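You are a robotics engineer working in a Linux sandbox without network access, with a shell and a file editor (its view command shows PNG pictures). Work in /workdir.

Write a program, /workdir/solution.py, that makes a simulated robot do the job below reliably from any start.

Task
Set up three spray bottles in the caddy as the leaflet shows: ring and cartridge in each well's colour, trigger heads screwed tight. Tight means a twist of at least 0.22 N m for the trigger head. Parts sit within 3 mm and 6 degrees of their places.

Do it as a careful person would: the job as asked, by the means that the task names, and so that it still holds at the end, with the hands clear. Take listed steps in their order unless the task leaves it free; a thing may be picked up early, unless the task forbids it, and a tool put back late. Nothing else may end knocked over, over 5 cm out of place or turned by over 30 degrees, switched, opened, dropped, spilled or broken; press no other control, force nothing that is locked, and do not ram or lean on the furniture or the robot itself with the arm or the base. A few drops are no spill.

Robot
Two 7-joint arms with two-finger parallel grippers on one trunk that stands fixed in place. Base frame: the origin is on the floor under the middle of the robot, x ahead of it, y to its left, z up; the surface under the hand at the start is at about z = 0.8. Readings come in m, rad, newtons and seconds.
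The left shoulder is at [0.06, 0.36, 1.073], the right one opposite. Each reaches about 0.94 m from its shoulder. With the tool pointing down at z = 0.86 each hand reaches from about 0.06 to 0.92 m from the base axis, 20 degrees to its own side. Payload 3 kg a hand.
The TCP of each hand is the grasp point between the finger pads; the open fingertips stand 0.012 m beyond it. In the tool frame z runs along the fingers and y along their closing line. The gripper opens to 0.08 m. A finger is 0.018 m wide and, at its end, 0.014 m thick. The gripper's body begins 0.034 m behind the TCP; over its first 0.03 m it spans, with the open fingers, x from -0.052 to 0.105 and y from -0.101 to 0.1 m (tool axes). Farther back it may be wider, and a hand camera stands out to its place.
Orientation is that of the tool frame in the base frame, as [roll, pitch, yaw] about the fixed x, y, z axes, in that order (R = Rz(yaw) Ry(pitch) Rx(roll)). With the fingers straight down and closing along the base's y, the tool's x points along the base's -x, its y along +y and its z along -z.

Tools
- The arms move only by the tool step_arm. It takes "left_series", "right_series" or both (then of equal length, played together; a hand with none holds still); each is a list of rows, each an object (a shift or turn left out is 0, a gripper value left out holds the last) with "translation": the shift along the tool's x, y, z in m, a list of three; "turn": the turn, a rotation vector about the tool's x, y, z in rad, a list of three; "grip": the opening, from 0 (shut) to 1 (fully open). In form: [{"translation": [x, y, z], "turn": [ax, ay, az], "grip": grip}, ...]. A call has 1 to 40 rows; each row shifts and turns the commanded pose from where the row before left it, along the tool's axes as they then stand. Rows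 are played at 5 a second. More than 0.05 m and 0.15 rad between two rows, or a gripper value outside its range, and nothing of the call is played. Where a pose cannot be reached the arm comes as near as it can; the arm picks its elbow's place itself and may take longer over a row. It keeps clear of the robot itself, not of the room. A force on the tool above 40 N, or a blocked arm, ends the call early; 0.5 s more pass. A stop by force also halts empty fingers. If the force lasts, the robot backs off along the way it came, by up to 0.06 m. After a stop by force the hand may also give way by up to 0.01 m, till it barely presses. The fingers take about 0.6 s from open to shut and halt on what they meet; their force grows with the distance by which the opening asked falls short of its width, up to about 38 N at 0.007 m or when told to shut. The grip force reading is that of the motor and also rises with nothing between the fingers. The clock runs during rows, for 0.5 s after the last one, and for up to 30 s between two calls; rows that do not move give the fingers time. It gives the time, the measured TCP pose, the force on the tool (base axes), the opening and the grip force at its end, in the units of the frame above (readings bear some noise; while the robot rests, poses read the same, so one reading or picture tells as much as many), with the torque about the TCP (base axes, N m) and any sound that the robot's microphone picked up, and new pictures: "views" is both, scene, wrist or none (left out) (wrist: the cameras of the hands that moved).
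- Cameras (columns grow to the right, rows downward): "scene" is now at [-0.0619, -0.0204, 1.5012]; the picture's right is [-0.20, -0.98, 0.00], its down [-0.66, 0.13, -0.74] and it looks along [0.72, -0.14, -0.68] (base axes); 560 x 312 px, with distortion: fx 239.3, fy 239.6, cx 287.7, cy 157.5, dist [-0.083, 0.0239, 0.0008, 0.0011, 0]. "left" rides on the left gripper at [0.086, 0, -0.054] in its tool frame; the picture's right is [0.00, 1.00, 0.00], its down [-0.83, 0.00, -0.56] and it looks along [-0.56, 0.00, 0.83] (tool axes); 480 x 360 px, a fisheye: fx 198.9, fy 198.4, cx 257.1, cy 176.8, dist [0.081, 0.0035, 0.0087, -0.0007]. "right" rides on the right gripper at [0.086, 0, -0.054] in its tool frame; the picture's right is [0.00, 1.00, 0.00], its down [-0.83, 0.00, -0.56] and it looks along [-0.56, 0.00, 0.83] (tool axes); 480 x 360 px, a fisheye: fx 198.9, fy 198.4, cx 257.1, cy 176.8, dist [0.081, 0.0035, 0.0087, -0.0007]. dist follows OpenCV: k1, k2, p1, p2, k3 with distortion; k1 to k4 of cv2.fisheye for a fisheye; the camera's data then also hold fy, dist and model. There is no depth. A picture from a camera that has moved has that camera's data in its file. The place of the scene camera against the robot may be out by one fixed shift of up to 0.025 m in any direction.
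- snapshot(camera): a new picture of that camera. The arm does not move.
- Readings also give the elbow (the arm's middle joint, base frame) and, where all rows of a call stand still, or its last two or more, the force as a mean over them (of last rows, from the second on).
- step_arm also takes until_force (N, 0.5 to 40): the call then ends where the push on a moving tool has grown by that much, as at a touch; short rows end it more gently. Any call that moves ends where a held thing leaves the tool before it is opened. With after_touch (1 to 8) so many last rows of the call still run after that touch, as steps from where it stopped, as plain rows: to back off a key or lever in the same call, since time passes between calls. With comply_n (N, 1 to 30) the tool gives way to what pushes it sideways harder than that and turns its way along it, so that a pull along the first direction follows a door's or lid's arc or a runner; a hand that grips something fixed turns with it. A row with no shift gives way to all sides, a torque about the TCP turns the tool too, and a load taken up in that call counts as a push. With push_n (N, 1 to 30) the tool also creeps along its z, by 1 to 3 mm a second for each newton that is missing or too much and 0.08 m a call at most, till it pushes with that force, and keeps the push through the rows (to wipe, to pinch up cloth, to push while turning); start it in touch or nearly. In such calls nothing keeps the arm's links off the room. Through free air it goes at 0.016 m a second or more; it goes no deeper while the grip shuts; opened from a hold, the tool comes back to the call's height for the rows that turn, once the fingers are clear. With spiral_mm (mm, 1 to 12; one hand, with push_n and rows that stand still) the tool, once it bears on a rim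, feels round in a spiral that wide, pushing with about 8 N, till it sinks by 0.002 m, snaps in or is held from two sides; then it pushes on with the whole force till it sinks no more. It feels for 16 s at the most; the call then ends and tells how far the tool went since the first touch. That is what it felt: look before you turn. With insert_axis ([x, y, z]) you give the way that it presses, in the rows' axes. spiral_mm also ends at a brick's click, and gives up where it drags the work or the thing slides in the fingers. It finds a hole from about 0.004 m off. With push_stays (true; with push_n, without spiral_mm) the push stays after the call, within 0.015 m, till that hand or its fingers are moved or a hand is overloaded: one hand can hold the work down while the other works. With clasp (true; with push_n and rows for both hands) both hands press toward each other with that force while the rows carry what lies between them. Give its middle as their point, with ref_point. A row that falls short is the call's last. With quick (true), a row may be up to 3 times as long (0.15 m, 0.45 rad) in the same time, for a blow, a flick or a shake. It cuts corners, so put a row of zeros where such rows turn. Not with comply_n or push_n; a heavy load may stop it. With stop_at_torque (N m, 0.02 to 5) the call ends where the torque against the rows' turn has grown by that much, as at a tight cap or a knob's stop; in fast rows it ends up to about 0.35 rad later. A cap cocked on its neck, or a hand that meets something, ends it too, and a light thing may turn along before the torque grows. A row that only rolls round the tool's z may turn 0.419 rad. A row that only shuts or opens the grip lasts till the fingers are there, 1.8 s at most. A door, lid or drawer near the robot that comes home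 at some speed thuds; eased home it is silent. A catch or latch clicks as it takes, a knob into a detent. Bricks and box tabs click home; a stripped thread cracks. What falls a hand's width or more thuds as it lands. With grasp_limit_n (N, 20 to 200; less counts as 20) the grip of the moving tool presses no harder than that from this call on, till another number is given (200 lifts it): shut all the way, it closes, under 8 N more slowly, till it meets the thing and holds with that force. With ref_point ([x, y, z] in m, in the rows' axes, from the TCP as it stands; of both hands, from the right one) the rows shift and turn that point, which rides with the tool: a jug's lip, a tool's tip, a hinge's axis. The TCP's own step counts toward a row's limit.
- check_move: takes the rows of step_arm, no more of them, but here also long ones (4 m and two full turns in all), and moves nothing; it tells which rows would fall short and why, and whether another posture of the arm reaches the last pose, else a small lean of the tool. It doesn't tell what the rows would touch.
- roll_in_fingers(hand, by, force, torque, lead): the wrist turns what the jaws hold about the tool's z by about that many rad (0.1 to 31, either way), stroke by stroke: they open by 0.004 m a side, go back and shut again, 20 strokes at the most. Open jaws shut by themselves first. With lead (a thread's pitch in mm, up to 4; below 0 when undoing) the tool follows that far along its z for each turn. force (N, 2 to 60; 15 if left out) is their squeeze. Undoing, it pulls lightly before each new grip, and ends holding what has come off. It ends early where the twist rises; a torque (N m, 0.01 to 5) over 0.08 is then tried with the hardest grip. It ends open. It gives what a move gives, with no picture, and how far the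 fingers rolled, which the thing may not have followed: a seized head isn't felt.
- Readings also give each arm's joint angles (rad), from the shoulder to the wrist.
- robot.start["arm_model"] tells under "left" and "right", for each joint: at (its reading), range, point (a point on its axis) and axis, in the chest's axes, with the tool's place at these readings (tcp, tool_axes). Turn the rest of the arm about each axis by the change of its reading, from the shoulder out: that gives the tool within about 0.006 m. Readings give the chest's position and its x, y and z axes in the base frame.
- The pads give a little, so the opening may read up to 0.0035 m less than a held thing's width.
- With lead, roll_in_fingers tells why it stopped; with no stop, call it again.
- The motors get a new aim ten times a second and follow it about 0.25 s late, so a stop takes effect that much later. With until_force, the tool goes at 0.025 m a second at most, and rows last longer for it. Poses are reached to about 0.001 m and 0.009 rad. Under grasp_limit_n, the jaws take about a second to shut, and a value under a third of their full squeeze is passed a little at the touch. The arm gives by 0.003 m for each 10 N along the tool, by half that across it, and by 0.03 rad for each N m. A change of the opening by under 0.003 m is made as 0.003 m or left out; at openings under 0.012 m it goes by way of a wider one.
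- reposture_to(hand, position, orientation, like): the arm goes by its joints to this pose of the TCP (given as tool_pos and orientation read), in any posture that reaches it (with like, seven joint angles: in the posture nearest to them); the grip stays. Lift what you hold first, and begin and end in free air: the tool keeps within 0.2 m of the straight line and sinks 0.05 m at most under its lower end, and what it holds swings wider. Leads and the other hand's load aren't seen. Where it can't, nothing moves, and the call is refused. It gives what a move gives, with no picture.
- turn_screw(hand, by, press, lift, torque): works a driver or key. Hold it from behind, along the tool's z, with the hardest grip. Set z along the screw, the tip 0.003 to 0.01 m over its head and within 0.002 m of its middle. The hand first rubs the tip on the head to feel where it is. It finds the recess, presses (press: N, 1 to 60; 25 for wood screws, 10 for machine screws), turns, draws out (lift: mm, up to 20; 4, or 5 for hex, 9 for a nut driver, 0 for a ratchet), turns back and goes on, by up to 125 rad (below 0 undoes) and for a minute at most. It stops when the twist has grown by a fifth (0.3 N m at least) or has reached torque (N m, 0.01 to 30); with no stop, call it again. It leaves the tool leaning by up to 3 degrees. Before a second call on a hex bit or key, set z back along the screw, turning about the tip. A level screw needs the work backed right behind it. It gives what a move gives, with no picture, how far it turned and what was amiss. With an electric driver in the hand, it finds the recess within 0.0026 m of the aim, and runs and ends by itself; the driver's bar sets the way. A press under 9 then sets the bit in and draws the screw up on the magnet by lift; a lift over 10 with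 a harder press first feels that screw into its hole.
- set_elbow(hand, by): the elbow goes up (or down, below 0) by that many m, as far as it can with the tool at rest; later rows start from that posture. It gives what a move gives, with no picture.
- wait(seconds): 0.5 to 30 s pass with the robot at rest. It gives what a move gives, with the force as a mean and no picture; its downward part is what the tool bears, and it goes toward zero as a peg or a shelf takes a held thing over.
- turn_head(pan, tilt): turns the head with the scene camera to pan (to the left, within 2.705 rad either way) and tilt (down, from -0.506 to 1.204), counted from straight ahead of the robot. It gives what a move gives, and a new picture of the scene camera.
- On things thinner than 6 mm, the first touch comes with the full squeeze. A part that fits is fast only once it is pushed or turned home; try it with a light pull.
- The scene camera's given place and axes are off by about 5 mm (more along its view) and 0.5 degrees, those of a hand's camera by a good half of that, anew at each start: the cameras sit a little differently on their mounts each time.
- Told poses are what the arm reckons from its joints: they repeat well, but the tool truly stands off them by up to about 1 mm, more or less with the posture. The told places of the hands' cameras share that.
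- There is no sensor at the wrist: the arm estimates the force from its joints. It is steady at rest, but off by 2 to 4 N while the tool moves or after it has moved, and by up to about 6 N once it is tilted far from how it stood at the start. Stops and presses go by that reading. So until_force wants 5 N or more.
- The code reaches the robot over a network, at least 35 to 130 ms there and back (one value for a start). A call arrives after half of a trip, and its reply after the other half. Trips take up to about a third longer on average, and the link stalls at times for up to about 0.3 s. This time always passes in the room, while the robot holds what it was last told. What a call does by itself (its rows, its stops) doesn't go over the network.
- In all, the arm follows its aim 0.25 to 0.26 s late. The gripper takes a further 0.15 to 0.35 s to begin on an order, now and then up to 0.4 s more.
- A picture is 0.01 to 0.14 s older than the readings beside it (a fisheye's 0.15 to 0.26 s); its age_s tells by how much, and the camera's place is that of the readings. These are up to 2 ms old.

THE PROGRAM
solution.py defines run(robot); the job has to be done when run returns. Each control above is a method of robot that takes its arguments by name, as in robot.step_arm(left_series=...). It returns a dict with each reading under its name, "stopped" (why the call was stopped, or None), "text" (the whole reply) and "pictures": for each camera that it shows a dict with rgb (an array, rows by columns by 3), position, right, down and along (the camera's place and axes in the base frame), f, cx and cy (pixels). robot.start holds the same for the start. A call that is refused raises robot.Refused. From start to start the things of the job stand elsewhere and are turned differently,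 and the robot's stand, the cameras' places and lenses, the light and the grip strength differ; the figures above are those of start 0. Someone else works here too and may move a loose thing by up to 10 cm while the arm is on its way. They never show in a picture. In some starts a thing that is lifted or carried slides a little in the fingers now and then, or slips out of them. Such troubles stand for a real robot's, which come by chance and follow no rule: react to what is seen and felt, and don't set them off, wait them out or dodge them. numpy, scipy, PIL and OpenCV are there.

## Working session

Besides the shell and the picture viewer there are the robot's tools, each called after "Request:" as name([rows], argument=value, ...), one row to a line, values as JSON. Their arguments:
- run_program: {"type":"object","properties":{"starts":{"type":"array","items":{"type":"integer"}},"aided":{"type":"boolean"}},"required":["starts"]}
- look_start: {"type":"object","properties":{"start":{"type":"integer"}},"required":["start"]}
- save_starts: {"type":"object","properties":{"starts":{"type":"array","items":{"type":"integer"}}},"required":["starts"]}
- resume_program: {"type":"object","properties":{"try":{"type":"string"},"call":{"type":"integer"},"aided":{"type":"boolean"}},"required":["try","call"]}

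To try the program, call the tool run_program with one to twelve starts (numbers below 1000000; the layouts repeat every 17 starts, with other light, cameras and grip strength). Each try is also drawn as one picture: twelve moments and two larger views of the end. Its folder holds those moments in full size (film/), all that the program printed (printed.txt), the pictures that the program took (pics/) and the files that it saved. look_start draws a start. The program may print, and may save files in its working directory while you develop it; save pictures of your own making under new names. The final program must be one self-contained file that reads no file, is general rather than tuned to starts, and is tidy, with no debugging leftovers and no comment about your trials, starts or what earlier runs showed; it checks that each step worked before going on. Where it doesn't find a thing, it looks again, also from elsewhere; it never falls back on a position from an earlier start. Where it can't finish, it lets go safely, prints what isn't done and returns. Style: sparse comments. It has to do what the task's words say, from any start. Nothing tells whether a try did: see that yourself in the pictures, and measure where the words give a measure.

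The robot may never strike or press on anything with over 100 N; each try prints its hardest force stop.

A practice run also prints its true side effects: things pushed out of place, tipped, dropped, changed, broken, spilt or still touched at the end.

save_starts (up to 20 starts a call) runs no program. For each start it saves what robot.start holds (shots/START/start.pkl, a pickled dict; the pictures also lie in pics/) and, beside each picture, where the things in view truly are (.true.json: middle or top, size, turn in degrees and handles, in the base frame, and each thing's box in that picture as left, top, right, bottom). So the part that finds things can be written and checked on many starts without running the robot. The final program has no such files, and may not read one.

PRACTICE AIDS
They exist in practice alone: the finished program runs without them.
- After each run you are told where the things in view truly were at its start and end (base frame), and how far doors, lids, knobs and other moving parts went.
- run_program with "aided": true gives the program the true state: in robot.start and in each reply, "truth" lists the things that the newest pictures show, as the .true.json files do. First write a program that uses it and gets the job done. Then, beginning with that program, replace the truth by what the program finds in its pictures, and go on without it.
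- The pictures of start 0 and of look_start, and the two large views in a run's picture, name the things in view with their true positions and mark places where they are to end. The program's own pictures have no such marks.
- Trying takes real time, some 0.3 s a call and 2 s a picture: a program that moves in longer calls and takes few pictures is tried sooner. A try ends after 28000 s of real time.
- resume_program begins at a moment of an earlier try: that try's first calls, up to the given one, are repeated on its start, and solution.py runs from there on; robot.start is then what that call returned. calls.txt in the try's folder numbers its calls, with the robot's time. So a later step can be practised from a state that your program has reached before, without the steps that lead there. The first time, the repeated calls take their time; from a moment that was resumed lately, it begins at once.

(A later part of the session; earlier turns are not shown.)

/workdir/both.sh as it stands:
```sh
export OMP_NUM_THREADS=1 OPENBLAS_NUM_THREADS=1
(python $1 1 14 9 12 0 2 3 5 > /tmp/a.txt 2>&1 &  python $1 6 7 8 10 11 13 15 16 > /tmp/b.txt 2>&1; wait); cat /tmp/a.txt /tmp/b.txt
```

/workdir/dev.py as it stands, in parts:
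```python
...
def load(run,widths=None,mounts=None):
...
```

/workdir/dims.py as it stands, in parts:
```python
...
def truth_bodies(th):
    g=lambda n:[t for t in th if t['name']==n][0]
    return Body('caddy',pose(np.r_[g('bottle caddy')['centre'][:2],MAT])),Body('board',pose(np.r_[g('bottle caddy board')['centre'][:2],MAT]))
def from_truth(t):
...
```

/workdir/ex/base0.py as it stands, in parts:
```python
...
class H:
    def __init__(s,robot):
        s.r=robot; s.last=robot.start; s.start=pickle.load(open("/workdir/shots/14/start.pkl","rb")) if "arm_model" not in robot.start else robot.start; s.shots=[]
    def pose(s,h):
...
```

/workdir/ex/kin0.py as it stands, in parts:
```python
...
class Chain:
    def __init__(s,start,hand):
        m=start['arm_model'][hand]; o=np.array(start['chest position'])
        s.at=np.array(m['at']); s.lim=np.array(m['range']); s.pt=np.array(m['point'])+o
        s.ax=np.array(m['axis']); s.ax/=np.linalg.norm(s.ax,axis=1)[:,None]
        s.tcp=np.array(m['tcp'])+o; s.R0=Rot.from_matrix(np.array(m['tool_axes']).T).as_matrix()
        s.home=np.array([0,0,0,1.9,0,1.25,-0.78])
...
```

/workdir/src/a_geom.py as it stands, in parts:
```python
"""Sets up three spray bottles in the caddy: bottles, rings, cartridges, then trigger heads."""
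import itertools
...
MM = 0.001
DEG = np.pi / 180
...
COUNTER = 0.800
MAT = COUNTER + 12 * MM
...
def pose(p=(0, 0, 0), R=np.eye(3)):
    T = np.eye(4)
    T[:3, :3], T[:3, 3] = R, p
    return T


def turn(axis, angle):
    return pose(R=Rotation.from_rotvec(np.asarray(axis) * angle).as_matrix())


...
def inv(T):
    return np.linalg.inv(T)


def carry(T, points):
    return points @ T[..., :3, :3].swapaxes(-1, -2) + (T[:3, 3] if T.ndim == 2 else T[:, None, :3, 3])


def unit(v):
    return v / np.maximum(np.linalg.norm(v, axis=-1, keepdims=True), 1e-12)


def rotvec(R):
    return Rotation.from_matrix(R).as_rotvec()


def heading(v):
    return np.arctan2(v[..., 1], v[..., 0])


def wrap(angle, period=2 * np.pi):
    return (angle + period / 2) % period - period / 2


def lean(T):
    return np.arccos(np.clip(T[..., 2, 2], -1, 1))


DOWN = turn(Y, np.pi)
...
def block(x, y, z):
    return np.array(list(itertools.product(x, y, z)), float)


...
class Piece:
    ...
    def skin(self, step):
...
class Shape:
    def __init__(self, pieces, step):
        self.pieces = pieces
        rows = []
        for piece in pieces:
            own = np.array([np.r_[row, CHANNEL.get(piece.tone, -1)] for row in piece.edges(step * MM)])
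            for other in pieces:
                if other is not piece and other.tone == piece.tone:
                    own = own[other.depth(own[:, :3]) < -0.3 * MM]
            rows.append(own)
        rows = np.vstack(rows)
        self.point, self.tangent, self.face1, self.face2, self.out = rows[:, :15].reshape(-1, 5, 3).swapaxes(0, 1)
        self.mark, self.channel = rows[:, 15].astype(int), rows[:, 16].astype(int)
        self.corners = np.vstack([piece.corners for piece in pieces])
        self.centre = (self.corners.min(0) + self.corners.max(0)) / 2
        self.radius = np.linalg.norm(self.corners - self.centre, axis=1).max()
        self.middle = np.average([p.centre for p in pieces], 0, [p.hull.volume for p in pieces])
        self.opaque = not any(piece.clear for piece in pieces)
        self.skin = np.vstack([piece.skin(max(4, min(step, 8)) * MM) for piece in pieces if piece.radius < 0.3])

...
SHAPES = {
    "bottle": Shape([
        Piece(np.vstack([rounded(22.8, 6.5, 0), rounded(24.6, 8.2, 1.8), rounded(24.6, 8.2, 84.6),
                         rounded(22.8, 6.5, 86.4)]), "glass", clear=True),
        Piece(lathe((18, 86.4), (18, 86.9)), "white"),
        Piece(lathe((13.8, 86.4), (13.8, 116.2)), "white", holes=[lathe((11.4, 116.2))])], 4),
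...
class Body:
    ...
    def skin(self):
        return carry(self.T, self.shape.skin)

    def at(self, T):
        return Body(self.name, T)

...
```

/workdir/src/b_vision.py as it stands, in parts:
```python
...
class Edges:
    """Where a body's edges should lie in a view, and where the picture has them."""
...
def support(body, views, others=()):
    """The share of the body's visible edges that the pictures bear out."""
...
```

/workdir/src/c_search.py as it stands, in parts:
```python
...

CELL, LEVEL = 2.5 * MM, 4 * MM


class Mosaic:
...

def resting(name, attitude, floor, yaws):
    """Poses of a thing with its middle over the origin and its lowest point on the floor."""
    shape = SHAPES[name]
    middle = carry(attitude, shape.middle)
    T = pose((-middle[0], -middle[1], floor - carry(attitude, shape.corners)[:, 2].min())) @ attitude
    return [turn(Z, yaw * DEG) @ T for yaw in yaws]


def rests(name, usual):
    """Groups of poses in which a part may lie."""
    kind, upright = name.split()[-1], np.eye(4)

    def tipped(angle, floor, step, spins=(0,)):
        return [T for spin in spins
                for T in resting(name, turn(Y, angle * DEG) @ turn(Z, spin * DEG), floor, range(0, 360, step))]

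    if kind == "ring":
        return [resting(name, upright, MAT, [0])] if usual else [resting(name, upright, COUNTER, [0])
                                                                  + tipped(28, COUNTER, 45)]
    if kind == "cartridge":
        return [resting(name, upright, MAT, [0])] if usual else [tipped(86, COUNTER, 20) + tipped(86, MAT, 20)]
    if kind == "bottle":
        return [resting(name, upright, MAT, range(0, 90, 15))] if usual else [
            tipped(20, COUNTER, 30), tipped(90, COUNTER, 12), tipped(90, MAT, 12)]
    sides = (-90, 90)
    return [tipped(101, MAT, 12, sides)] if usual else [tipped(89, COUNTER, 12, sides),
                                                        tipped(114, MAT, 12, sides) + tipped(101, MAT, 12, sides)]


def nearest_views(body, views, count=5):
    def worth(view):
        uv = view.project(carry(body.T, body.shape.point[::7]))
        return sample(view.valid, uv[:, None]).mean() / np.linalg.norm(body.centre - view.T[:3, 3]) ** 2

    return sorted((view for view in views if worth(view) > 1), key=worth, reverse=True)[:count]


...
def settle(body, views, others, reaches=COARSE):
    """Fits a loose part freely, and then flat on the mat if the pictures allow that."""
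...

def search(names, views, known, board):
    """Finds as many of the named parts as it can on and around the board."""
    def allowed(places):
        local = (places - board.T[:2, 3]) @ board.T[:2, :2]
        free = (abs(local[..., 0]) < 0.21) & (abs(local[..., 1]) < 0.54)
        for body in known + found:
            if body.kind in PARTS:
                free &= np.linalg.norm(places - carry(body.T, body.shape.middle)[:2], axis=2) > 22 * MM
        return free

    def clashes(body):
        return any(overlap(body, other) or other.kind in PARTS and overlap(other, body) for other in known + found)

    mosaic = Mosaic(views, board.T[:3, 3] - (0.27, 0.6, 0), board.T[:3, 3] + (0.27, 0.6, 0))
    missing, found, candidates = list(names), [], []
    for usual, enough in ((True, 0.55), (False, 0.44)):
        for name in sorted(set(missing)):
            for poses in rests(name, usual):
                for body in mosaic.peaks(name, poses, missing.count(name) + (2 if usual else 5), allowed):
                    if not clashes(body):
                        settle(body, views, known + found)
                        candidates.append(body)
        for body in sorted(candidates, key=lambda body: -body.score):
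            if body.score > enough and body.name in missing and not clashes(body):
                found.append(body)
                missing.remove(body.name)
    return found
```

View /workdir/v/a.png

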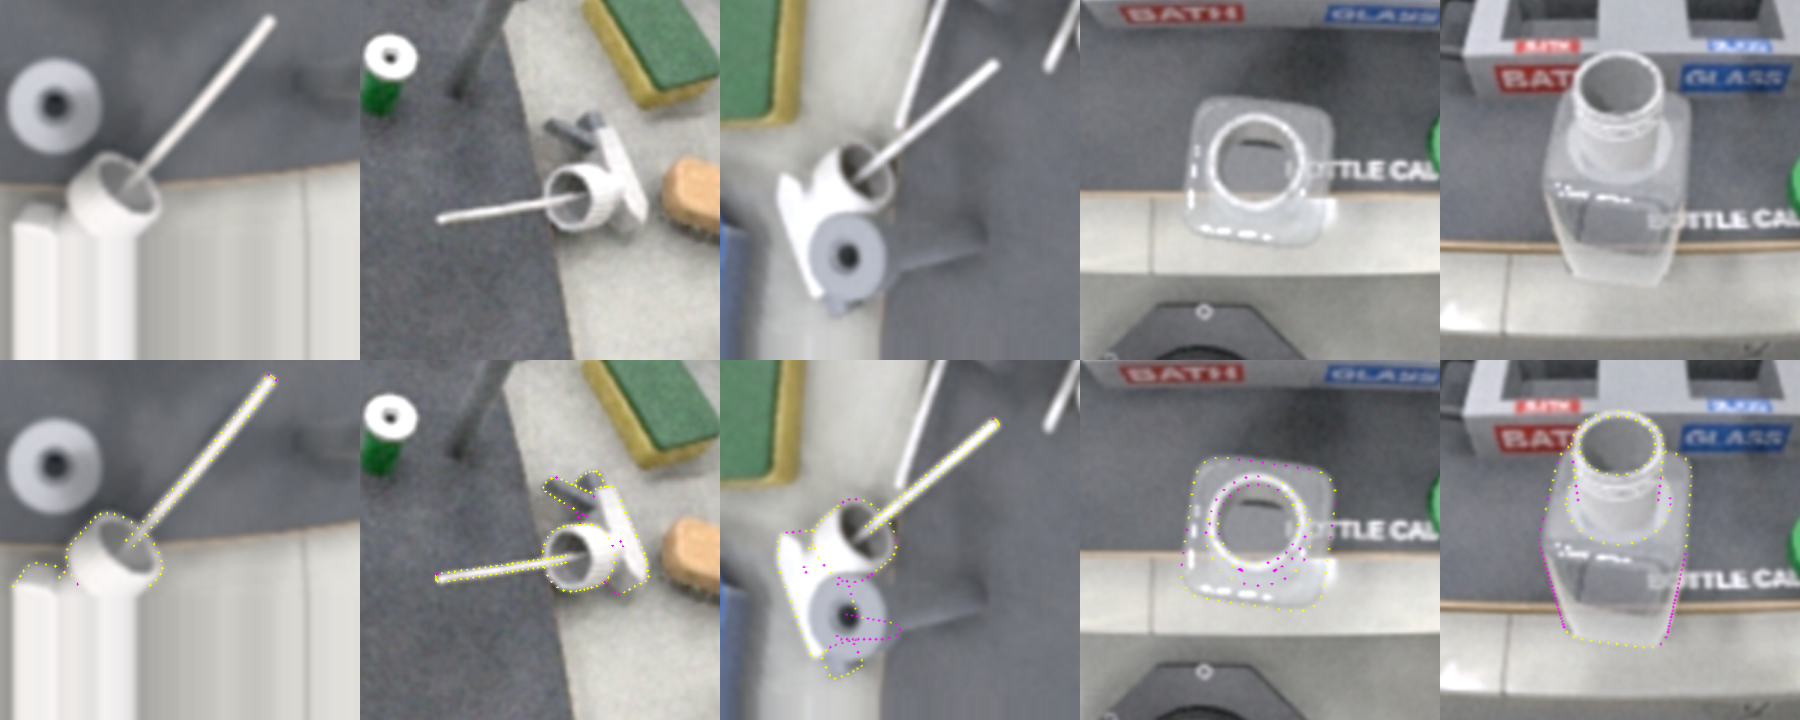

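```bash
cd /workdir; cat > t8.py <<'E'
from dims import *
acc={}
for s in (0,2,5,7,9,12,13,15):
    V,M,th=load(s); c,b=truth_bodies(th)
    fit([c,b],V,FLAT,COARSE,mounts=list(M.values()))
    for t in th:
        if t['name']!='square bottle' or t['tilt']: continue
        L=[]
        for yaw in (0,22,45,67):
            x=Body('bottle',pose(np.r_[t['centre'][:2],MAT])@turn(Z,yaw*DEG)); x.views=nearest_views(x,V); fit([x],x.views,FLAT,others=[c,b]); x.score=support(x,x.views,[c,b]); L.append(x)
        x=max(L,key=lambda x:x.score); print(s,round(x.score,2),np.round((x.centre-t['centre'])*1000,1),round(wrap(heading(x.T[:3,0])/DEG-t['yaw'],90),1),[round(np.linalg.norm(v.T[:3,3]-x.centre),2) for v in x.views])
        for v in x.views:
            e=Edges(x,v,3,[c,b])
            if not e.count: continue
            p=carry(inv(x.T),e.points)*1000; r=np.hypot(p[:,0],p[:,1])
            for pi,ri,m,tr,sl,ln in zip(p,r,e.miss,e.trust,e.slope,e.length):
                z=pi[2]; k=('bottom' if z<2 else 'side' if z<84.5 else 'shoulder' if ri>20 else 'disc' if ri>16 else 'neck low' if z<102 else 'neck high' if z<116 else 'rim out' if ri>12.5 else 'rim in')
                acc.setdefault(k,[]).append((m/np.linalg.norm(sl)*1000,tr,tr*np.exp(-(m/.9)**2),min(ln,1)))
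for k,a in acc.items():
    a=np.array(a); print(k,len(a),'median miss mm',np.round(np.percentile(a[a[:,1]>.4,0],[25,50,75]),2),'trust',round(a[:,1].sum()/a[:,3].sum(),2),'support',round(a[:,2].sum()/a[:,3].sum(),2))
E
python t8.py
```

```text
0 0.46 [0.3 0.7 0.1] 1.9 [np.float64(0.34), np.float64(0.37), np.float64(0.29), np.float64(0.38), np.float64(0.44)]
0 0.55 [ 0.1 -0.3  0.1] -0.6 [np.float64(0.3), np.float64(0.3), np.float64(0.32), np.float64(0.34), np.float64(0.36)]
0 0.45 [0.8 0.5 0.1] -1.5 [np.float64(0.31), np.float64(0.37), np.float64(0.4), np.float64(0.42), np.float64(0.46)]
2 0.49 [-1.1  0.1  0.1] 0.0 [np.float64(0.35), np.float64(0.39), np.float64(0.46), np.float64(0.4), np.float64(0.46)]
2 0.5 [-0.7  0.3  0.1] -0.5 [np.float64(0.33), np.float64(0.36), np.float64(0.33), np.float64(0.42), np.float64(0.41)]
2 0.58 [-0.6  0.1  0.1] -1.4 [np.float64(0.29), np.float64(0.32), np.float64(0.32), np.float64(0.34), np.float64(0.35)]
5 0.63 [0.7 0.7 0.1] -0.7 [np.float64(0.3), np.float64(0.36), np.float64(0.38), np.float64(0.39), np.float64(0.42)]
5 0.6 [1.2 0.4 0.1] 2.2 [np.float64(0.32), np.float64(0.37), np.float64(0.37), np.float64(0.4), np.float64(0.41)]
5 0.59 [0.1 1.  0.1] 4.3 [np.float64(0.31), np.float64(0.32), np.float64(0.35), np.float64(0.48), np.float64(0.49)]
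7 0.39 [-0.2  1.7  0.1] 6.6 [np.float64(0.3), np.float64(0.36), np.float64(0.38), np.float64(0.4), np.float64(0.43)]
7 0.51 [-0.4  1.5  0.1] 1.7 [np.float64(0.32), np.float64(0.37), np.float64(0.31), np.float64(0.48), np.float64(0.48)]
7 0.53 [1.2 0.7 0.1] 1.5 [np.float64(0.26), np.float64(0.37), np.float64(0.38), np.float64(0.39), np.float64(0.4)]
9 0.58 [ 1.  -0.4  0.1] -0.3 [np.float64(0.26), np.float64(0.32), np.float64(0.35), np.float64(0.36), np.float64(0.38)]
9 0.48 [0.4 0.2 0.1] 2.3 [np.float64(0.34), np.float64(0.36), np.float64(0.43), np.float64(0.43), np.float64(0.35)]
9 0.56 [-0.6 -0.4  0.1] 1.2 [np.float64(0.32), np.float64(0.39), np.float64(0.49), np.float64(0.37), np.float64(0.31)]
12 0.47 [ 1.3 -0.4  0.1] -3.7 [np.float64(0.36), np.float64(0.38), np.float64(0.41), np.float64(0.44), np.float64(0.47)]
12 0.54 [0.4 0.1 0.1] 0.7 [np.float64(0.32), np.float64(0.49), np.float64(0.52), np.float64(0.38), np.float64(0.39)]
12 0.54 [ 2.7 -0.8  0.1] 0.8 [np.float64(0.31), np.float64(0.38), np.float64(0.4), np.float64(0.42), np.float64(0.46)]
13 0.51 [-1.4  1.9  0.1] 1.8 [np.float64(0.31), np.float64(0.31), np.float64(0.34), np.float64(0.48), np.float64(0.4)]
13 0.55 [-1.6  0.9  0.2] -0.7 [np.float64(0.26), np.float64(0.3), np.float64(0.33), np.float64(0.33), np.float64(0.34)]
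13 0.58 [-1.   1.7  0.1] 2.0 [np.float64(0.29), np.float64(0.31), np.float64(0.32), np.float64(0.33), np.float64(0.36)]
15 0.69 [-0.4 -0.2  0.2] 0.3 [np.float64(0.24), np.float64(0.26), np.float64(0.32), np.float64(0.36), np.float64(0.36)]
15 0.66 [0.9 0.5 0.1] -1.4 [np.float64(0.29), np.float64(0.35), np.float64(0.37), np.float64(0.39), np.float64(0.42)]
15 0.67 [0.3 0.3 0.1] -2.8 [np.float64(0.3), np.float64(0.3), np.float64(0.33), np.float64(0.47), np.float64(0.49)]
bottom 2346 median miss mm [-2.64  0.09  0.93] trust 0.88 support 0.44
shoulder 1951 median miss mm [-0.84  0.02  0.68] trust 0.94 support 0.6
side 4833 median miss mm [-1.18 -0.09  0.8 ] trust 0.87 support 0.53
disc 2135 median miss mm [-0.35  0.24  1.09] trust 0.83 support 0.5
neck high 626 median miss mm [-0.22  0.53  1.28] trust 0.88 support 0.52
neck low 883 median miss mm [-0.57  1.63  3.61] trust 0.77 support 0.23
rim out 1283 median miss mm [0.18 0.8  1.56] trust 0.94 support 0.53
rim in 2501 median miss mm [0.05 0.61 1.23] trust 0.99 support 0.66
```

```bash
cd /workdir; python - <<'E'
s=open('src/c_search.py').read()
s=s.replace('''    return [tipped(101, MAT, 12, sides)] if usual else [tipped(89, COUNTER, 12, sides),
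                                                        tipped(114, MAT, 12, sides) + tipped(101, MAT, 12, sides)]
''','''    return [tipped(101, MAT, 12, sides)] if usual else [
        tipped(89, COUNTER, 12, sides) + tipped(101, COUNTER, 12, sides), tipped(114, COUNTER, 12, sides)]
''')
a=s.index('def rests'); b=s.index('def nearest_views')
s=s[:a]+'''def rests(name, usual):
    """Groups of poses in which a part usually lies, or else may lie."""
    def tipped(angle, floor, step):
        return resting(name, angle, floor, range(0, 360, step))

    kind = name.split()[-1]
    if usual:
        return [tipped(LYING["head"], MAT, 12) if kind == "head" else
                resting(name, 0, MAT, range(0, 90, 15) if kind == "bottle" else [0])]
    if kind == "ring":
        return [tipped(0, COUNTER, 360) + tipped(28, COUNTER, 45)]
    if kind == "cartridge":
        return [tipped(86, COUNTER, 20) + tipped(86, MAT, 20), tipped(180, MAT, 360) + tipped(0, COUNTER, 360)]
    if kind == "bottle":
        return [tipped(20, COUNTER, 30), tipped(90, COUNTER, 12), tipped(90, MAT, 12)]
    return [tipped(89, COUNTER, 12) + tipped(101, COUNTER, 12), tipped(114, COUNTER, 12)]


'''+s[b:]
a=s.index('def resting'); b=s.index('def rests')
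s=s[:a]+'''def resting(name, tipped, floor, yaws):
    """Poses of a thing with its middle over the origin and its lowest point on the floor (degrees)."""
    shape, poses = SHAPES[name], []
    for side in (-90, 90) if name == "head" else (0,):
        attitude = turn(Y, tipped * DEG) @ turn(Z, side * DEG)
        x, y, _ = carry(attitude, shape.middle)
        T = pose((-x, -y, floor - carry(attitude, shape.corners)[:, 2].min())) @ attitude
        poses += [turn(Z, yaw * DEG) @ T for yaw in yaws]
    return poses


'''+s[b:]
s=s.replace('''CELL, LEVEL = 2.5 * MM, 4 * MM
''','''CELL, LEVEL = 2.5 * MM, 4 * MM
LYING = {"bottle": 90, "cartridge": 86, "head": 101}
''')
s=s.replace('''def search(names''','''def polish(body, views, others):
    """Fits a part that does not stand flat again from turned poses, and keeps the best."""
    if lean(body.T) > 1 * DEG:
        about, begin = pose(carry(body.T, body.shape.middle)), body.T
        for axis in np.vstack([np.eye(3), -np.eye(3)]):
            other = body.at(about @ turn(axis, (10 if body.kind == "head" else 22) * DEG) @ inv(about) @ begin)
            settle(other, views, others)
            if other.score > body.score + 0.01:
                body.T, body.score, body.views = other.T, other.score, other.views


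def search(names''')
s=s.replace('''    for usual, enough in ((True, 0.55), (False, 0.44)):
''','''    for usual in (True, False):
''').replace('''            if body.score > enough and body.name in missing and not clashes(body):
''','''            if body.score > body.shape.enough + 0.12 * usual and body.name in missing and not clashes(body):
                polish(body, views, known + found)
''')
open('src/c_search.py','w').write(s)
s=open('src/a_geom.py').read()
s=s.replace('''        self.skin =''','''        self.enough = 0.5 if self.opaque else 0.38
        self.skin =''')
open('src/a_geom.py','w').write(s)
E
cat > src/d_arm.py <<'E'


# ---------------------------------------------------------------- arms and room

class Arm:
    HOME = np.array([0, 0, 0, 1.9, 0, 1.25, -0.78])
    STIFF = np.array([1, 0.3, 2, 0.3, 0.4, 0.3, 0.1])

    def __init__(self, side, start):
        model = start["arm_model"][side]
        chest = pose(start["chest position"], np.transpose(start["chest axes"]))
        self.side, self.mount = side, np.zeros(6)
        self.zero, (self.low, self.high) = np.array(model["at"]), np.transpose(model["range"])
        self.points = carry(chest, np.array(model["point"]))
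        self.axes = unit(np.array(model["axis"]) @ chest[:3, :3].T)
        self.tool = chest @ pose(model["tcp"], Rotation.from_matrix(np.transpose(model["tool_axes"])).as_matrix())
        self.shoulder = self.points[1]

    def forward(self, q):
        """Tool poses, joint axes and joint places for rows of joint angles."""
        T = np.tile(np.eye(4), (len(q), 1, 1))
        R, axes, points = T[:, :3, :3], [], []
        for axis, point, angle in zip(self.axes, self.points, (q - self.zero).T[..., None, None]):
            axes.append(R @ axis)
            points.append(R @ point + T[:, :3, 3])
            K = np.cross(np.eye(3), axis)
            R[:] = R @ (np.eye(3) + np.sin(angle) * K + (1 - np.cos(angle)) * (K @ K))
            T[:, :3, 3] = points[-1] - R @ point
        return T @ self.tool, np.stack(axes, 1), np.stack(points, 1)

    def inverse(self, T, q, rounds=30, pull=0.2):
        """Joint angles near q for the poses, and how far they fall short."""
        for left in range(rounds, 0, -1):
            now, axes, points = self.forward(q)
            error = np.c_[(T - now)[:, :3, 3], 0.2 * rotvec(T[:, :3, :3] @ now[:, :3, :3].swapaxes(1, 2))]
            Jt = np.concatenate([np.cross(axes, now[:, None, :3, 3] - points), 0.2 * axes], 2)
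            J = Jt.swapaxes(1, 2)
            ease = np.maximum(self.low + 0.4 - q, 0) - np.maximum(q - self.high + 0.4, 0)
            drift = (pull * (left > 6) * (self.STIFF * (self.HOME - q) + 4 * ease))[..., None]
            step = (drift + Jt @ np.linalg.solve(J @ Jt + 2e-4 * np.eye(6), error[..., None] - J @ drift))[..., 0]
            step /= np.maximum(1, abs(step).max(1, keepdims=True) / 0.5)
            q = np.clip(q + step, self.low + 0.06, self.high - 0.06)
        return q, np.linalg.norm(error, axis=1)

    def strain(self, q):
        room = np.minimum(q - self.low, self.high - q)
        return np.sum(self.STIFF * (q - self.HOME) ** 2 + 30 * np.maximum(0.4 - room, 0) ** 2, -1)

    def solve(self, T):
        """The easiest posture for each pose, and its strain (infinite if out of reach)."""
        goals, q = np.repeat(T, 3, 0), np.tile(self.HOME, (3 * len(T), 1))
        q[:, 0] = heading(goals[:, :3, 3] - self.shoulder)
        q[:, 4] = np.tile((0, 1.6, -1.6), len(T))
        roll = heading((inv(self.forward(q)[0]) @ goals)[:, :3, 0])
        q[:, 6] += wrap(roll)
        q, error = self.inverse(goals, q)
        strain = np.where(error < 0.5 * MM, self.strain(q), np.inf).reshape(-1, 3)
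        return q.reshape(-1, 3, 7)[np.arange(len(T)), strain.argmin(1)], strain.min(1)


def box_gaps(points, boxes):
    """Signed distance from each point to the nearest of the boxes (box, axis, low and high)."""
    gaps = np.full(points.shape[:-1], np.inf, points.dtype)
    for box in boxes.astype(points.dtype):
        x, y, z = (np.maximum(low - points[..., k], points[..., k] - high) for k, (low, high) in enumerate(box))
        outside = np.sqrt(np.maximum(x, 0) ** 2 + np.maximum(y, 0) ** 2 + np.maximum(z, 0) ** 2)
        gaps = np.minimum(gaps, outside + np.minimum(np.maximum(np.maximum(x, y), z), 0))
    return gaps


# Tool frame: palm, flange, plug, camera, boom, wrist, wrist knob. A finger counts y from its pad.
HAND = MM * np.array([[(-26, 26), (-103, 103), (-110, -34)], [(-32, 32), (-50, 50), (-110, -40)],
                      [(-53, 0), (-18, 18), (-82, -44)], [(72, 113), (-20, 20), (-85, -48)],
                      [(30, 100), (-14, 14), (-102, -66)], [(-46, 46), (-46, 46), (-215, -105)],
                      [(0, 85), (0, 85), (-158, -112)]])
FINGER = MM * np.array([[(-9, 9), (0, 14.5), (-6, 12)], [(-10, 10), (0, 23), (-19, -6)],
                        [(-13, 13), (3, 27), (-34, -19)]])
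# Board frame: what the hands may come close to, and the walls, shelf and stored things that they keep off.
FLOORS = np.array([[(-0.2, 1), (-1, 2), (-1, COUNTER - MAT)], [(-0.16, 0.16), (-0.39, 0.39), (-1, 0)]])
KEEP_OFF = np.array([[(-1, 1), (-2, -0.62), (-1, 2)], [(0.44, 1), (-1, 2), (-1, 2)], [(0.25, 1), (-1, 2), (0.59, 2)],
                     [(0.225, 1), (-1, 2), (-1, 0.08)], [(0.25, 1), (0.3, 2), (-1, 0.15)],
                     [(0.32, 1), (-1, 2), (-1, 0.3)], [(0.14, 1), (0.5, 2), (-1, 0.15)]])
FAR = 30 * MM


def hand_gaps(points, T, opening, sweep=0.0):
    """The least distance of the hand at each pose from the points; sweep adds its way in along z."""
    hand, finger = HAND.copy(), FINGER.copy()
    hand[:, 2, 0] -= sweep
    finger[:, 2, 0] -= sweep
    half, gaps = np.broadcast_to(opening, len(T)) / 2, np.full(len(T), FAR)
    for rows in np.array_split(np.arange(len(T)), len(T) // 40 + 1):
        places = T[rows, :3, 3]
        near = points[((points > places.min(0) - 0.26) & (points < places.max(0) + 0.26)).all(1)]
        local = carry(inv(T[rows]).astype(np.float32), near.astype(np.float32))
        i, j = np.nonzero((local[..., 2] < 12 * MM + FAR) & (abs(local[..., 1]) < 103 * MM + FAR)
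                          & (abs(local[..., 0] - 30 * MM) < 83 * MM + FAR))
        local = local[i, j]
        found = box_gaps(local, hand)
        local[:, 1] = abs(local[:, 1]) - half[rows[i]]
        np.minimum.at(gaps, rows[i], np.minimum(found, box_gaps(local, finger)))
    return gaps


class World:
    """What stands in the way: the given bodies and the room around the board."""

    def __init__(self, board, bodies, zones=()):
        self.back, self.zones = inv(board.T), np.array([*KEEP_OFF, *zones])
        self.points = np.vstack([body.skin for body in (board, *bodies)])
        self.tree = cKDTree(self.points)

    def room_gaps(self, T, opening):
        """Distances of the hand from the floors and from the zones."""
        hand, finger = (np.vstack([block(*box) for box in boxes]) for boxes in (HAND, FINGER))
        finger = finger + np.broadcast_to(opening, len(T))[:, None, None] * Y / 2
        corners = carry(self.back @ T, np.hstack([np.tile(hand, (len(T), 1, 1)), finger, finger * (1, -1, 1)]))
        floors = box_gaps(corners, FLOORS)
        floors[:, :len(hand)] -= 3 * MM
        return floors.min(1), box_gaps(corners, self.zones).min(1)

    def point_gaps(self, points, radius=0.0):
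        """For each row of points, the least distance of balls around them from anything."""
        room = box_gaps(carry(self.back, points), np.vstack([FLOORS, self.zones]))
        things = self.tree.query(points, distance_upper_bound=radius + FAR)[0]
        return np.minimum(np.minimum(room, things).min(-1) - radius, FAR)

    def arm_gaps(self, arm, q):
        joints = arm.forward(q)[2]
        forearm = [joints[:, 3] + share * (joints[:, 5] - joints[:, 3]) for share in (0, 0.4, 0.7, 1)]
        return self.point_gaps(np.stack(forearm + [joints[:, 6]], 1), 65 * MM)

    def gaps(self, T, opening, load=None):
        """The least distance of the hand, and of the points that it carries, from anything."""
        gaps = np.min([*self.room_gaps(T, opening), hand_gaps(self.points, T, opening)], 0)
        return gaps if load is None else np.minimum(gaps, self.point_gaps(carry(T, load)))
E
cat > src/e_plan.py <<'E'


# ---------------------------------------------------------------- planning

HOVER = 70 * MM
SPINS = {"bottle": 4, "ring": 24, "cartridge": 24, "head": 1}


class Holds:
    """Ways to hold a kind of part: the tool's pose in the part's frame, width, opening and cost."""

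    def __init__(self, name, rows):
        T = np.array([turn(Z, spin * DEG) @ pose((0, 0, height * MM)) @ turn(Y, tilt * DEG) @ DOWN @ turn(Z, flip * np.pi)
                      for spin, height, tilt, flip, *_ in rows])
        width, opening, cost = np.array([row[4:] for row in rows]).T
        fits = hand_gaps(SHAPES[name].skin, T, opening * MM, HOVER) > 1.4 * MM
        self.T, self.width, self.opening, self.cost = T[fits], width[fits] * MM, opening[fits] * MM, cost[fits]


def ring_height(tilt):
    return 2 + 12 * np.cos(tilt * DEG) + 9 * abs(np.sin(tilt * DEG))


HOLDS = {
    "bottle": Holds("bottle", [(0, height, tilt, 0, 49, 68, abs(tilt) / 25 + cost) for tilt in range(-135, 136, 15)
                               for height, cost in ((84.5, 0), (77, -0.2), (62, 0), (40, 0), (18, 1))]
                    + [(spin, 108, tilt, 0, 27, 46, 4 + abs(tilt) / 25) for tilt in range(-60, 61, 15)
                       for spin in (0, 30, 60)]),
    "ring": Holds("red ring", [(0, ring_height(tilt) + more, tilt, 0, 44, 60, abs(tilt) / 15 + more)
                               for tilt in range(-45, 46, 15) for more in (0, 2.5)]),
    "cartridge": Holds("red cartridge", [(0, 48, tilt, 0, 28, 46, abs(tilt) / 25) for tilt in range(-90, 91, 15)]
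                       + [(0, 25, tilt, 0, 20.5, 42, 4) for tilt in range(-135, 136, 15)]),
    "head": Holds("head", [(spin, 104, tilt, flip, 36, 45, abs(wrap(spin, 180) % 180 - 90) / 12 + abs(tilt - 75) / 15)
                           for spin in range(0, 360, 15) for tilt in range(45, 150, 10) for flip in (0, 1)]),
    "standing head": Holds("head", [(0, 149, 0, flip, 21, 46, 6 - 6 * flip) for flip in (0, 1)]),
}


def spun(poses, count):
    return np.array([T @ turn(Z, 2 * np.pi * k / count) for T in poses for k in range(count)])


def alike_poses(body):
    """The poses that look the same as the body's; round parts start with their y axis level."""
    T = body.T
    if SPINS[body.kind] > 4 and lean(T) > 3 * DEG:
        T = T @ turn(Z, heading(T[2, :3]))
    return spun([T], SPINS[body.kind])


def reach(arm, world, poses, holds, base, rise=0.0, most=240):
    """Costs and postures for the part in each pose (rows) with each hold (columns).

    The hand comes or leaves along its own z, and where rise is given also from that far above.
    """
    cost = np.array(np.broadcast_to(base, (len(poses), len(holds.T))), float)
    postures = np.zeros(cost.shape + (7,))
    p, h = np.nonzero(np.isfinite(cost))
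    T, total = poses[p] @ holds.T[h], cost[p, h]

    def keep(chosen):
        nonlocal p, h, T, total
        p, h, T, total = p[chosen], h[chosen], T[chosen], total[chosen]
        return len(p)

    def tight(gaps, least):
        return np.where(gaps > least, (np.maximum(least + 12 * MM - gaps, 0) / (5 * MM)) ** 2, np.inf)

    cost[:] = np.inf
    wrist = np.linalg.norm(T[:, :3, 3] - 0.21 * T[:, :3, 2] - arm.shoulder, axis=1)
    if not keep((T[:, 2, 2] < 0.2) & (wrist < 0.815)):
        return cost, postures
    floors, zones = world.room_gaps(T, holds.opening[h])
    total += np.where(floors > 1 * MM, tight(zones, 3 * MM), np.inf)
    if not keep(np.isfinite(total)):
        return cost, postures
    gaps = hand_gaps(world.points, T, holds.opening[h], HOVER)
    for share in (0.3, 0.6, 1) if rise else ():
        tilted = np.flatnonzero((gaps > 2 * MM) & (T[:, 2, 2] > -0.999))
        if len(tilted):
            above = pose(share * rise * Z) @ T[tilted]
            gaps[tilted] = np.minimum(gaps[tilted], hand_gaps(world.points, above, holds.width[h[tilted]]))
    total += tight(gaps, 2 * MM)
    stretch = np.linalg.norm(T[:, :3, 3] - 0.21 * T[:, :3, 2] - arm.shoulder, axis=1) > 0.76
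    order = np.argsort(total + 3 * stretch + 3 * np.random.default_rng(0).random(len(p)))
    if not keep(order[np.isfinite(total[order])][:most]):
        return cost, postures
    q, strain = arm.solve(T)
    ends = [T @ pose(-HOVER * Z)] + ([pose(rise * Z) @ T] if rise else [])
    for end in ends:
        strain[arm.inverse(end, q, 6)[1] > 1 * MM] = np.inf
    cost[p, h], postures[p, h] = total + strain + tight(world.arm_gaps(arm, q), 0), q
    return cost, postures


class Goal:
    """Poses at which a part may be put, how far it is lowered into them, and the cost of each."""

    def __init__(self, poses, rise, cost=0.0):
        self.poses, self.rise, self.cost = np.array(poses), rise, np.zeros(len(poses)) + cost


class Plan:
    def __init__(self, cost, arm, holds, h, pick, q_pick, place, q_place):
        self.cost, self.arm, self.pick, self.q_pick, self.place, self.q_place = cost, arm, pick, q_pick, place, q_place
        self.hold, self.width, self.opening = holds.T[h], holds.width[h], holds.opening[h]


def holds_for(body):
    return HOLDS["standing head" if body.kind == "head" and lean(body.T) < 30 * DEG else body.kind]


def plan_move(arms, world, body, goal):
    """The best way for one arm to take the body straight to the goal, or None."""
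    holds, poses, plans = holds_for(body), alike_poses(body), []
    for arm in arms:
        pick, q_pick = reach(arm, world, poses, holds, holds.cost)
        place, q_place = reach(arm, world, goal.poses, holds, pick.min(0) + goal.cost[:, None], goal.rise)
        g, h = np.unravel_index(place.argmin(), place.shape)
        p = pick[:, h].argmin()
        if np.isfinite(place[g, h]):
            plans.append(Plan(place[g, h], arm, holds, h, poses[p], q_pick[p, h], goal.poses[g], q_place[g, h]))
    return min(plans, key=lambda plan: plan.cost, default=None)


def onward(arms, world, body, stops, goal):
    """The cost of taking the body from each of the stops on to the goal."""
    holds, count, costs = holds_for(body.at(stops[0])), SPINS[body.kind], []
    for arm in arms:
        place = reach(arm, world, goal.poses, holds, holds.cost + goal.cost[:, None], goal.rise)[0].min(0)
        pick = reach(arm, world, spun(stops, count), holds, place, most=600)[0]
        costs.append(pick.reshape(len(stops), -1).min(1))
    return np.min(costs, 0)


def free_spots(board, points, count):
    """Places on the mat with the most room around them."""
    spots = carry(board.T, np.array([(x, y, 0) for x in np.arange(-0.11, 0.1, 0.02) for y in np.arange(-0.33, 0.33, 0.02)]))
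    room = np.minimum(cKDTree(points[:, :2]).query(spots[:, :2])[0], 0.11)
    merit = room - 0.05 * np.linalg.norm(spots[:, :2] - board.T[:2, 3] + (0.1, 0), axis=1)
    chosen = []
    for _ in range(count):
        chosen.append(spots[merit.argmax()] * (1, 1, 0))
        merit[np.linalg.norm(spots[:, :2] - chosen[-1][:2], axis=1) < 0.07] = -np.inf
    return chosen


def layby(arms, board, world, later, body, goal):
    """A goal of places on the mat from which the body can go on to the given goal in the later world."""
    attitudes = [] if body.kind == "head" else resting(body.name, 0, MAT, (0, 30, 60) if body.kind == "bottle" else [0])
    if body.kind in LYING and lean(body.T) > 60 * DEG:
        attitudes += resting(body.name, LYING[body.kind], MAT, range(0, 360, 30))
    stops = np.array([pose(spot) @ T for spot in free_spots(board, np.vstack([world.points, later.points]), 5)
                      for T in attitudes])
    skins = carry(stops, body.shape.skin[::3])
    room = np.minimum(*(place.tree.query(skins, distance_upper_bound=FAR)[0].min(1) for place in (world, later)))
    on_mat = (abs(carry(inv(board.T), carry(stops, body.shape.middle[None]))[:, 0, :2]) < (0.12, 0.35)).all(1)
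    stops = stops[(room > 20 * MM) & on_mat]
    if not len(stops):
        return None
    cost = np.minimum(onward(arms, later, body, stops, goal), 60) + 3 * (lean(stops) > 0.1)
    return Goal(spun(stops, SPINS[body.kind]), 40 * MM, np.repeat(cost, SPINS[body.kind]))


def route(arm, world, begin, end, opening, load):
    """Postures through which the arm gets from one posture to another, raised as far as needed."""
    ends, best = arm.forward(np.array([begin, end]))[0], (-np.inf, None)
    for level, back in ((0, 0), (1.0, 0), (1.07, 0), (1.14, 0), (1.22, 0), (1.14, 0.12), (1.25, 0.15)):
        raised = ends.copy()
        raised[:, 2, 3] = np.maximum(raised[:, 2, 3], level)
        raised[:, 0, 3] -= back
        vias = arm.inverse(raised, np.array([begin, end]), 10, 0)[0]
        stops = [begin, *vias[np.linalg.norm(raised - ends, axis=(1, 2)) > 10 * MM], end]
        q = np.vstack([np.linspace(a, b, int(abs(b - a).max() / 0.06) + 2) for a, b in zip(stops, stops[1:])])
        T = arm.forward(q)[0]
        gaps = np.minimum(world.gaps(T, opening, load), world.arm_gaps(arm, q) + 10 * MM)
        wanted = np.minimum(*(gaps[k] + 0.15 * np.linalg.norm(T[:, :3, 3] - T[k, :3, 3], axis=1) for k in (0, -1)))
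        spare = np.min(gaps - np.minimum(0.8 * wanted, 22 * MM))
        if spare >= 0:
            return stops[1:]
        best = max(best, (min(gaps[1:-1].min(initial=FAR), FAR), stops[1:]), key=lambda pair: pair[0])
    return best[1] if best[0] > 4 * MM else None
E
cat > mk.py <<'E'
# fitted bodies of every layout -> /tmp/lay.pkl
from dims import *
def tb(th): return [(from_truth(t)[0],t) for t in th if any(k in t['name'] for k in ('square bottle','trigger head','code ring','cartridge'))]
for s in map(int,sys.argv[1:]):
    V,M,th=load(s); c,b=truth_bodies(th); t0=time.time()
    fit([c,b],V,FLAT,COARSE,mounts=list(M.values()))
    T=tb(th); F=search([x.name for x,t in T],V,[c,b],b); o=f'{s}:'; A=list(F)
    for x,t in T:
        L=[f for f in F if f.name==x.name and np.linalg.norm(f.centre-x.centre)<.03]
        n=x.name[:1]+x.kind[:1].upper()
        if not L: o+=f' {n} MISS'; continue
        f=L[0]; F.remove(f); d=(f.centre-x.centre)*1000; dt=lean(f.T)/DEG-t['tilt']
        o+=f' {f.score:.2f}'+(f'[{n} {np.round(d).astype(int)} t{dt:.0f}]' if np.linalg.norm(d)>4.5 or abs(dt)>4 else '')
    l=[t for t in th if 'leaflet' in t['name']][0]; l=Body('leaflet',pose(np.r_[l['centre'][:2],COUNTER])@turn(Z,(l['yaw']+90)*DEG))
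    pickle.dump([(x.name,x.T) for x in [b,c,l]+A],open(f'lay/{s}.pkl','wb'))
    print(o,'FALSE',[(f.name,round(f.score,2)) for f in F],round(time.time()-t0),flush=True)
E
mkdir -p lay; sh both.sh mk.py; python -c "
import pickle;print(pickle.load(open('shots/0/start.pkl','rb'))['arm_model']['right'])"
```

```text
Traceback (most recent call last):
  File "/workdir/mk.py", line 14, in <module>
    l=[t for t in th if 'leaflet' in t['name']][0]; l=Body('leaflet',pose(np.r_[l['centre'][:2],COUNTER])@turn(Z,(l['yaw']+90)*DEG))
      ~~~~~~~~~~~~~~~~~~~~~~~~~~~~~~~~~~~~~~~~~^^^
IndexError: list index out of range
Traceback (most recent call last):
  File "/workdir/mk.py", line 14, in <module>
    l=[t for t in th if 'leaflet' in t['name']][0]; l=Body('leaflet',pose(np.r_[l['centre'][:2],COUNTER])@turn(Z,(l['yaw']+90)*DEG))
      ~~~~~~~~~~~~~~~~~~~~~~~~~~~~~~~~~~~~~~~~~^^^
IndexError: list index out of range
{'at': [0.25203, 0.25185, 0.07435, 1.56696, -0.01885, 1.32209, 0.32934], 'range': [[-2.86234, 2.86234], [-1.72788, 1.72788], [-2.86234, 2.86234], [0.10472, 3.03687], [-2.86234, 2.86234], [-0.57596, 3.12414], [-3.64774, 2.07694]], 'point': [[0.06, -0.36, 0.0], [0.06, -0.36, 0.0], [0.1362, -0.3404, 0.306], [0.2119, -0.3146, 0.2855], [0.5839, -0.1893, 0.2715], [0.5839, -0.1893, 0.2715], [0.6673, -0.1608, 0.1647]], 'axis': [[0.0, 0.0, 1.0], [-0.2494, 0.9684, 0.0], [0.2413, 0.0621, 0.9685], [-0.3184, 0.9478, 0.0185], [0.9177, 0.3131, -0.2447], [-0.3229, 0.9464, 0.0002], [0.0013, 0.0007, -1.0]], 'slides': [False, False, False, False, False, False, False], 'tcp': [0.6674, -0.1607, 0.0647], 'tool_axes': [[-1.0, 0.0006, -0.0013], [0.0006, 1.0, 0.0007], [0.0013, 0.0007, -1.0]]}
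```

```bash
cd /workdir; python - <<'E'
s=open('src/d_arm.py').read()
s=s.replace('''        self.points = carry(chest''','''        self.low[3] = max(self.low[3], 0.5)  # short of the straight elbow
        self.points = carry(chest''')
open('src/d_arm.py','w').write(s)
s=open('mk.py').read()
s=s.replace("l=[t for t in th if 'leaflet' in t['name']][0];","import tr; l=([t for t in tr.things(s) if 'leaflet' in t['name']] or [dict(centre=b.T[:3,3]+(0,.65,0),yaw=-90)])[0];")
open('mk.py','w').write(s)
E
sh both.sh mk.py
```

```text
Still running in the background as job /tmp/bash_jobs.1000/bd6dd8705fb7 (pid 3455).
```

```bash
cat /tmp/a.txt /tmp/b.txt; top -bn1 | head -12
```

```text
1: 0.60 0.82 0.67 0.64 0.78 0.71 0.55 0.84 0.69 0.66 0.81 0.76 FALSE [] 78
14: 0.59 0.80 0.67 bB MISS 0.77 0.69 0.54 0.78 0.74 0.78 0.69 0.72 FALSE [] 67
9: 0.58 0.70 0.74 0.47 0.64 0.69 0.56 0.81 0.68 0.69 0.79 0.72 FALSE [] 75
12: 0.46 0.67 0.70 0.54 0.79 0.65 0.54 0.81 0.70[gC [-3  0  3] t2] hH MISS 0.69 0.73 FALSE [] 103
0: 0.46 0.71 0.69 0.55 0.79 0.64 0.45 0.72 0.66 0.66 0.78 0.78 FALSE [] 61
2: 0.49 0.69 0.67 0.50 0.77 0.63 0.58 0.76 0.69 0.79 0.74 0.69 FALSE [] 56
3: 0.67 0.71 0.76 0.55 0.72 0.70 0.63 0.78 0.69 0.71 0.73 0.77 FALSE [] 59
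5: 0.63 0.79 0.62 0.60 0.79 0.74 0.59 0.74 0.76 0.83 0.80 0.79 FALSE [] 45
6: 0.57 0.72 0.66 0.64 0.72 0.65 0.58 0.72 0.67 0.76 0.77 0.73 FALSE [] 90
7: 0.39 0.67 0.75 0.51 0.74 0.63 0.53 0.72 0.64[gC [ 4  2 -2] t31] 0.57 0.82 hH MISS FALSE [] 102
8: 0.57 0.74 0.73 0.52 0.77 0.66 0.57 0.74 0.78 0.75 0.74 0.72 FALSE [] 82
10: 0.56 0.72 0.70 0.53 0.68 0.67 0.52 0.71 0.65 0.70 0.68 0.72 FALSE [] 80
11: 0.61 0.70 0.66 0.50 0.72 0.68 0.60 0.65 0.69 0.72 0.77 0.75 FALSE [] 60
13: 0.51 0.70 0.73 0.55 0.63 0.72 0.58 0.72 0.68 0.67 0.73 0.68 FALSE [] 61
15: 0.69 0.79 0.73 0.66 0.79 0.73 0.67 0.74 0.76 0.83 0.80 0.79 FALSE [] 59
16: 0.59 0.78 0.67 0.56 0.83 0.66 0.54 0.86 0.66 0.80 0.70 0.81 FALSE [] 35
top - 12:30:42 up  3:00,  0 users,  load average: 1.35, 1.89, 1.60
Tasks: 80 total, 1 running, 79 sleep, 0 d-sleep, 0 stopped, 0 zombie
%Cpu(s):  0.0 us,  2.3 sy,  0.0 ni, 93.2 id,  2.3 wa,  0.0 hi,  0.0 si,  2.3 st 
MiB Mem :   3984.7 total,   3529.6 free,    334.2 used,    339.6 buff/cache     
MiB Swap:      0.0 total,      0.0 free,      0.0 used.   3650.5 avail Mem 

  PID USER      PR  NI    VIRT    RES    SHR S  %CPU  %MEM     TIME+ COMMAND
    1 root      10 -10   67092  12952   9904 S   0.0   0.3   0:40.06 process_a+
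    2 root      20   0       0      0      0 S   0.0   0.0   0:00.00 kthreadd
    3 root      20   0       0      0      0 S   0.0   0.0   0:00.00 pool_work+
    4 root       0 -20       0      0      0 I   0.0   0.0   0:00.00 kworker/R+
    5 root       0 -20       0      0      0 I   0.0   0.0   0:00.00 kworker/R+
```

```bash
cd /workdir; cat > mk2.py <<'E'
from dims import *
for s in (14,12,7):
    V,M,th=load(s); c,b=truth_bodies(th); fit([c,b],V,FLAT,COARSE,mounts=list(M.values()))
    A=[Body(*x) for x in pickle.load(open(f'lay/{s}.pkl','rb'))]
    if s==7: A=[a for a in A if a.name!='green cartridge']
    for t in th:
        if not any(k in t['name'] for k in ('square bottle','trigger head','code ring','cartridge')): continue
        n=from_truth(t)[0].name
        if any(a.name==n and np.linalg.norm(a.centre-t['centre'])<.02 for a in A): continue
        L=[]
        for yaw in range(0,360,10):
            for sp in ((-90,90) if n=='head' else (0,)):
                x=Body(n,pose(t['centre'])@turn(Z,yaw*DEG)@turn(Y,t['tilt']*DEG)@turn(Z,sp*DEG)@pose(-SHAPES[n].centre)); x.score=support(x,nearest_views(x,V),[c,b]); L.append(x)
        L=sorted(L,key=lambda x:-x.score)[:6]
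        for x in L: settle(x,V,[c,b])
        x=max(L,key=lambda x:x.score); print(s,n,x.score,x.centre-t['centre'],lean(x.T)/DEG,t['tilt'],x.T[:3,2],x.skin[:,2].min()); A.append(x)
    pickle.dump([(x.name,x.T) for x in A],open(f'lay/{s}.pkl','wb'))
for k,h in HOLDS.items(): print(k,len(h.T))
print(resting('head',101,MAT,[0])[0]); print({k:(len(s.skin),len(s.point)) for k,s in SHAPES.items()})
E
time python mk2.py
```

```text
14 bottle 0.5142118360220551 [ 0.0005 -0.0012  0.0025] 90.91227374212599 90 [-0.0151  0.9998 -0.0159] 0.8017585500539266
12 head 0.795188401726123 [-0.0023 -0.0004  0.0034] 118.24916226444003 118 [ 0.687  -0.5513 -0.4733] 0.8019484616082545
7 green cartridge 0.6009798507125242 [0.0023 0.0001 0.0011] 83.78652985599904 86 [-0.0855 -0.9904  0.1082] 0.8003357995796353
7 head 0.7241021132815889 [0.0024 0.0006 0.0019] 102.15214901421926 101 [-0.1058 -0.9718 -0.2105] 0.8114237397140208
bottle 68
ring 14
cartridge 32
head 123
standing head 2
[[-0.     -0.1908  0.9816 -0.122 ]
 [-1.      0.      0.      0.0042]
 [-0.     -0.9816 -0.1908  0.8518]
 [ 0.      0.      0.      1.    ]]
{'bottle': (1788, 832), 'head': (1074, 782), 'caddy': (1464, 312), 'board': (387, 884), 'leaflet': (6931, 278), 'red ring': (587, 192), 'red cartridge': (368, 492), 'green ring': (587, 192), 'green cartridge': (368, 492), 'blue ring': (587, 192), 'blue cartridge': (368, 492)}
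real	0m31.454s
user	0m32.707s
sys	0m0.353s
```

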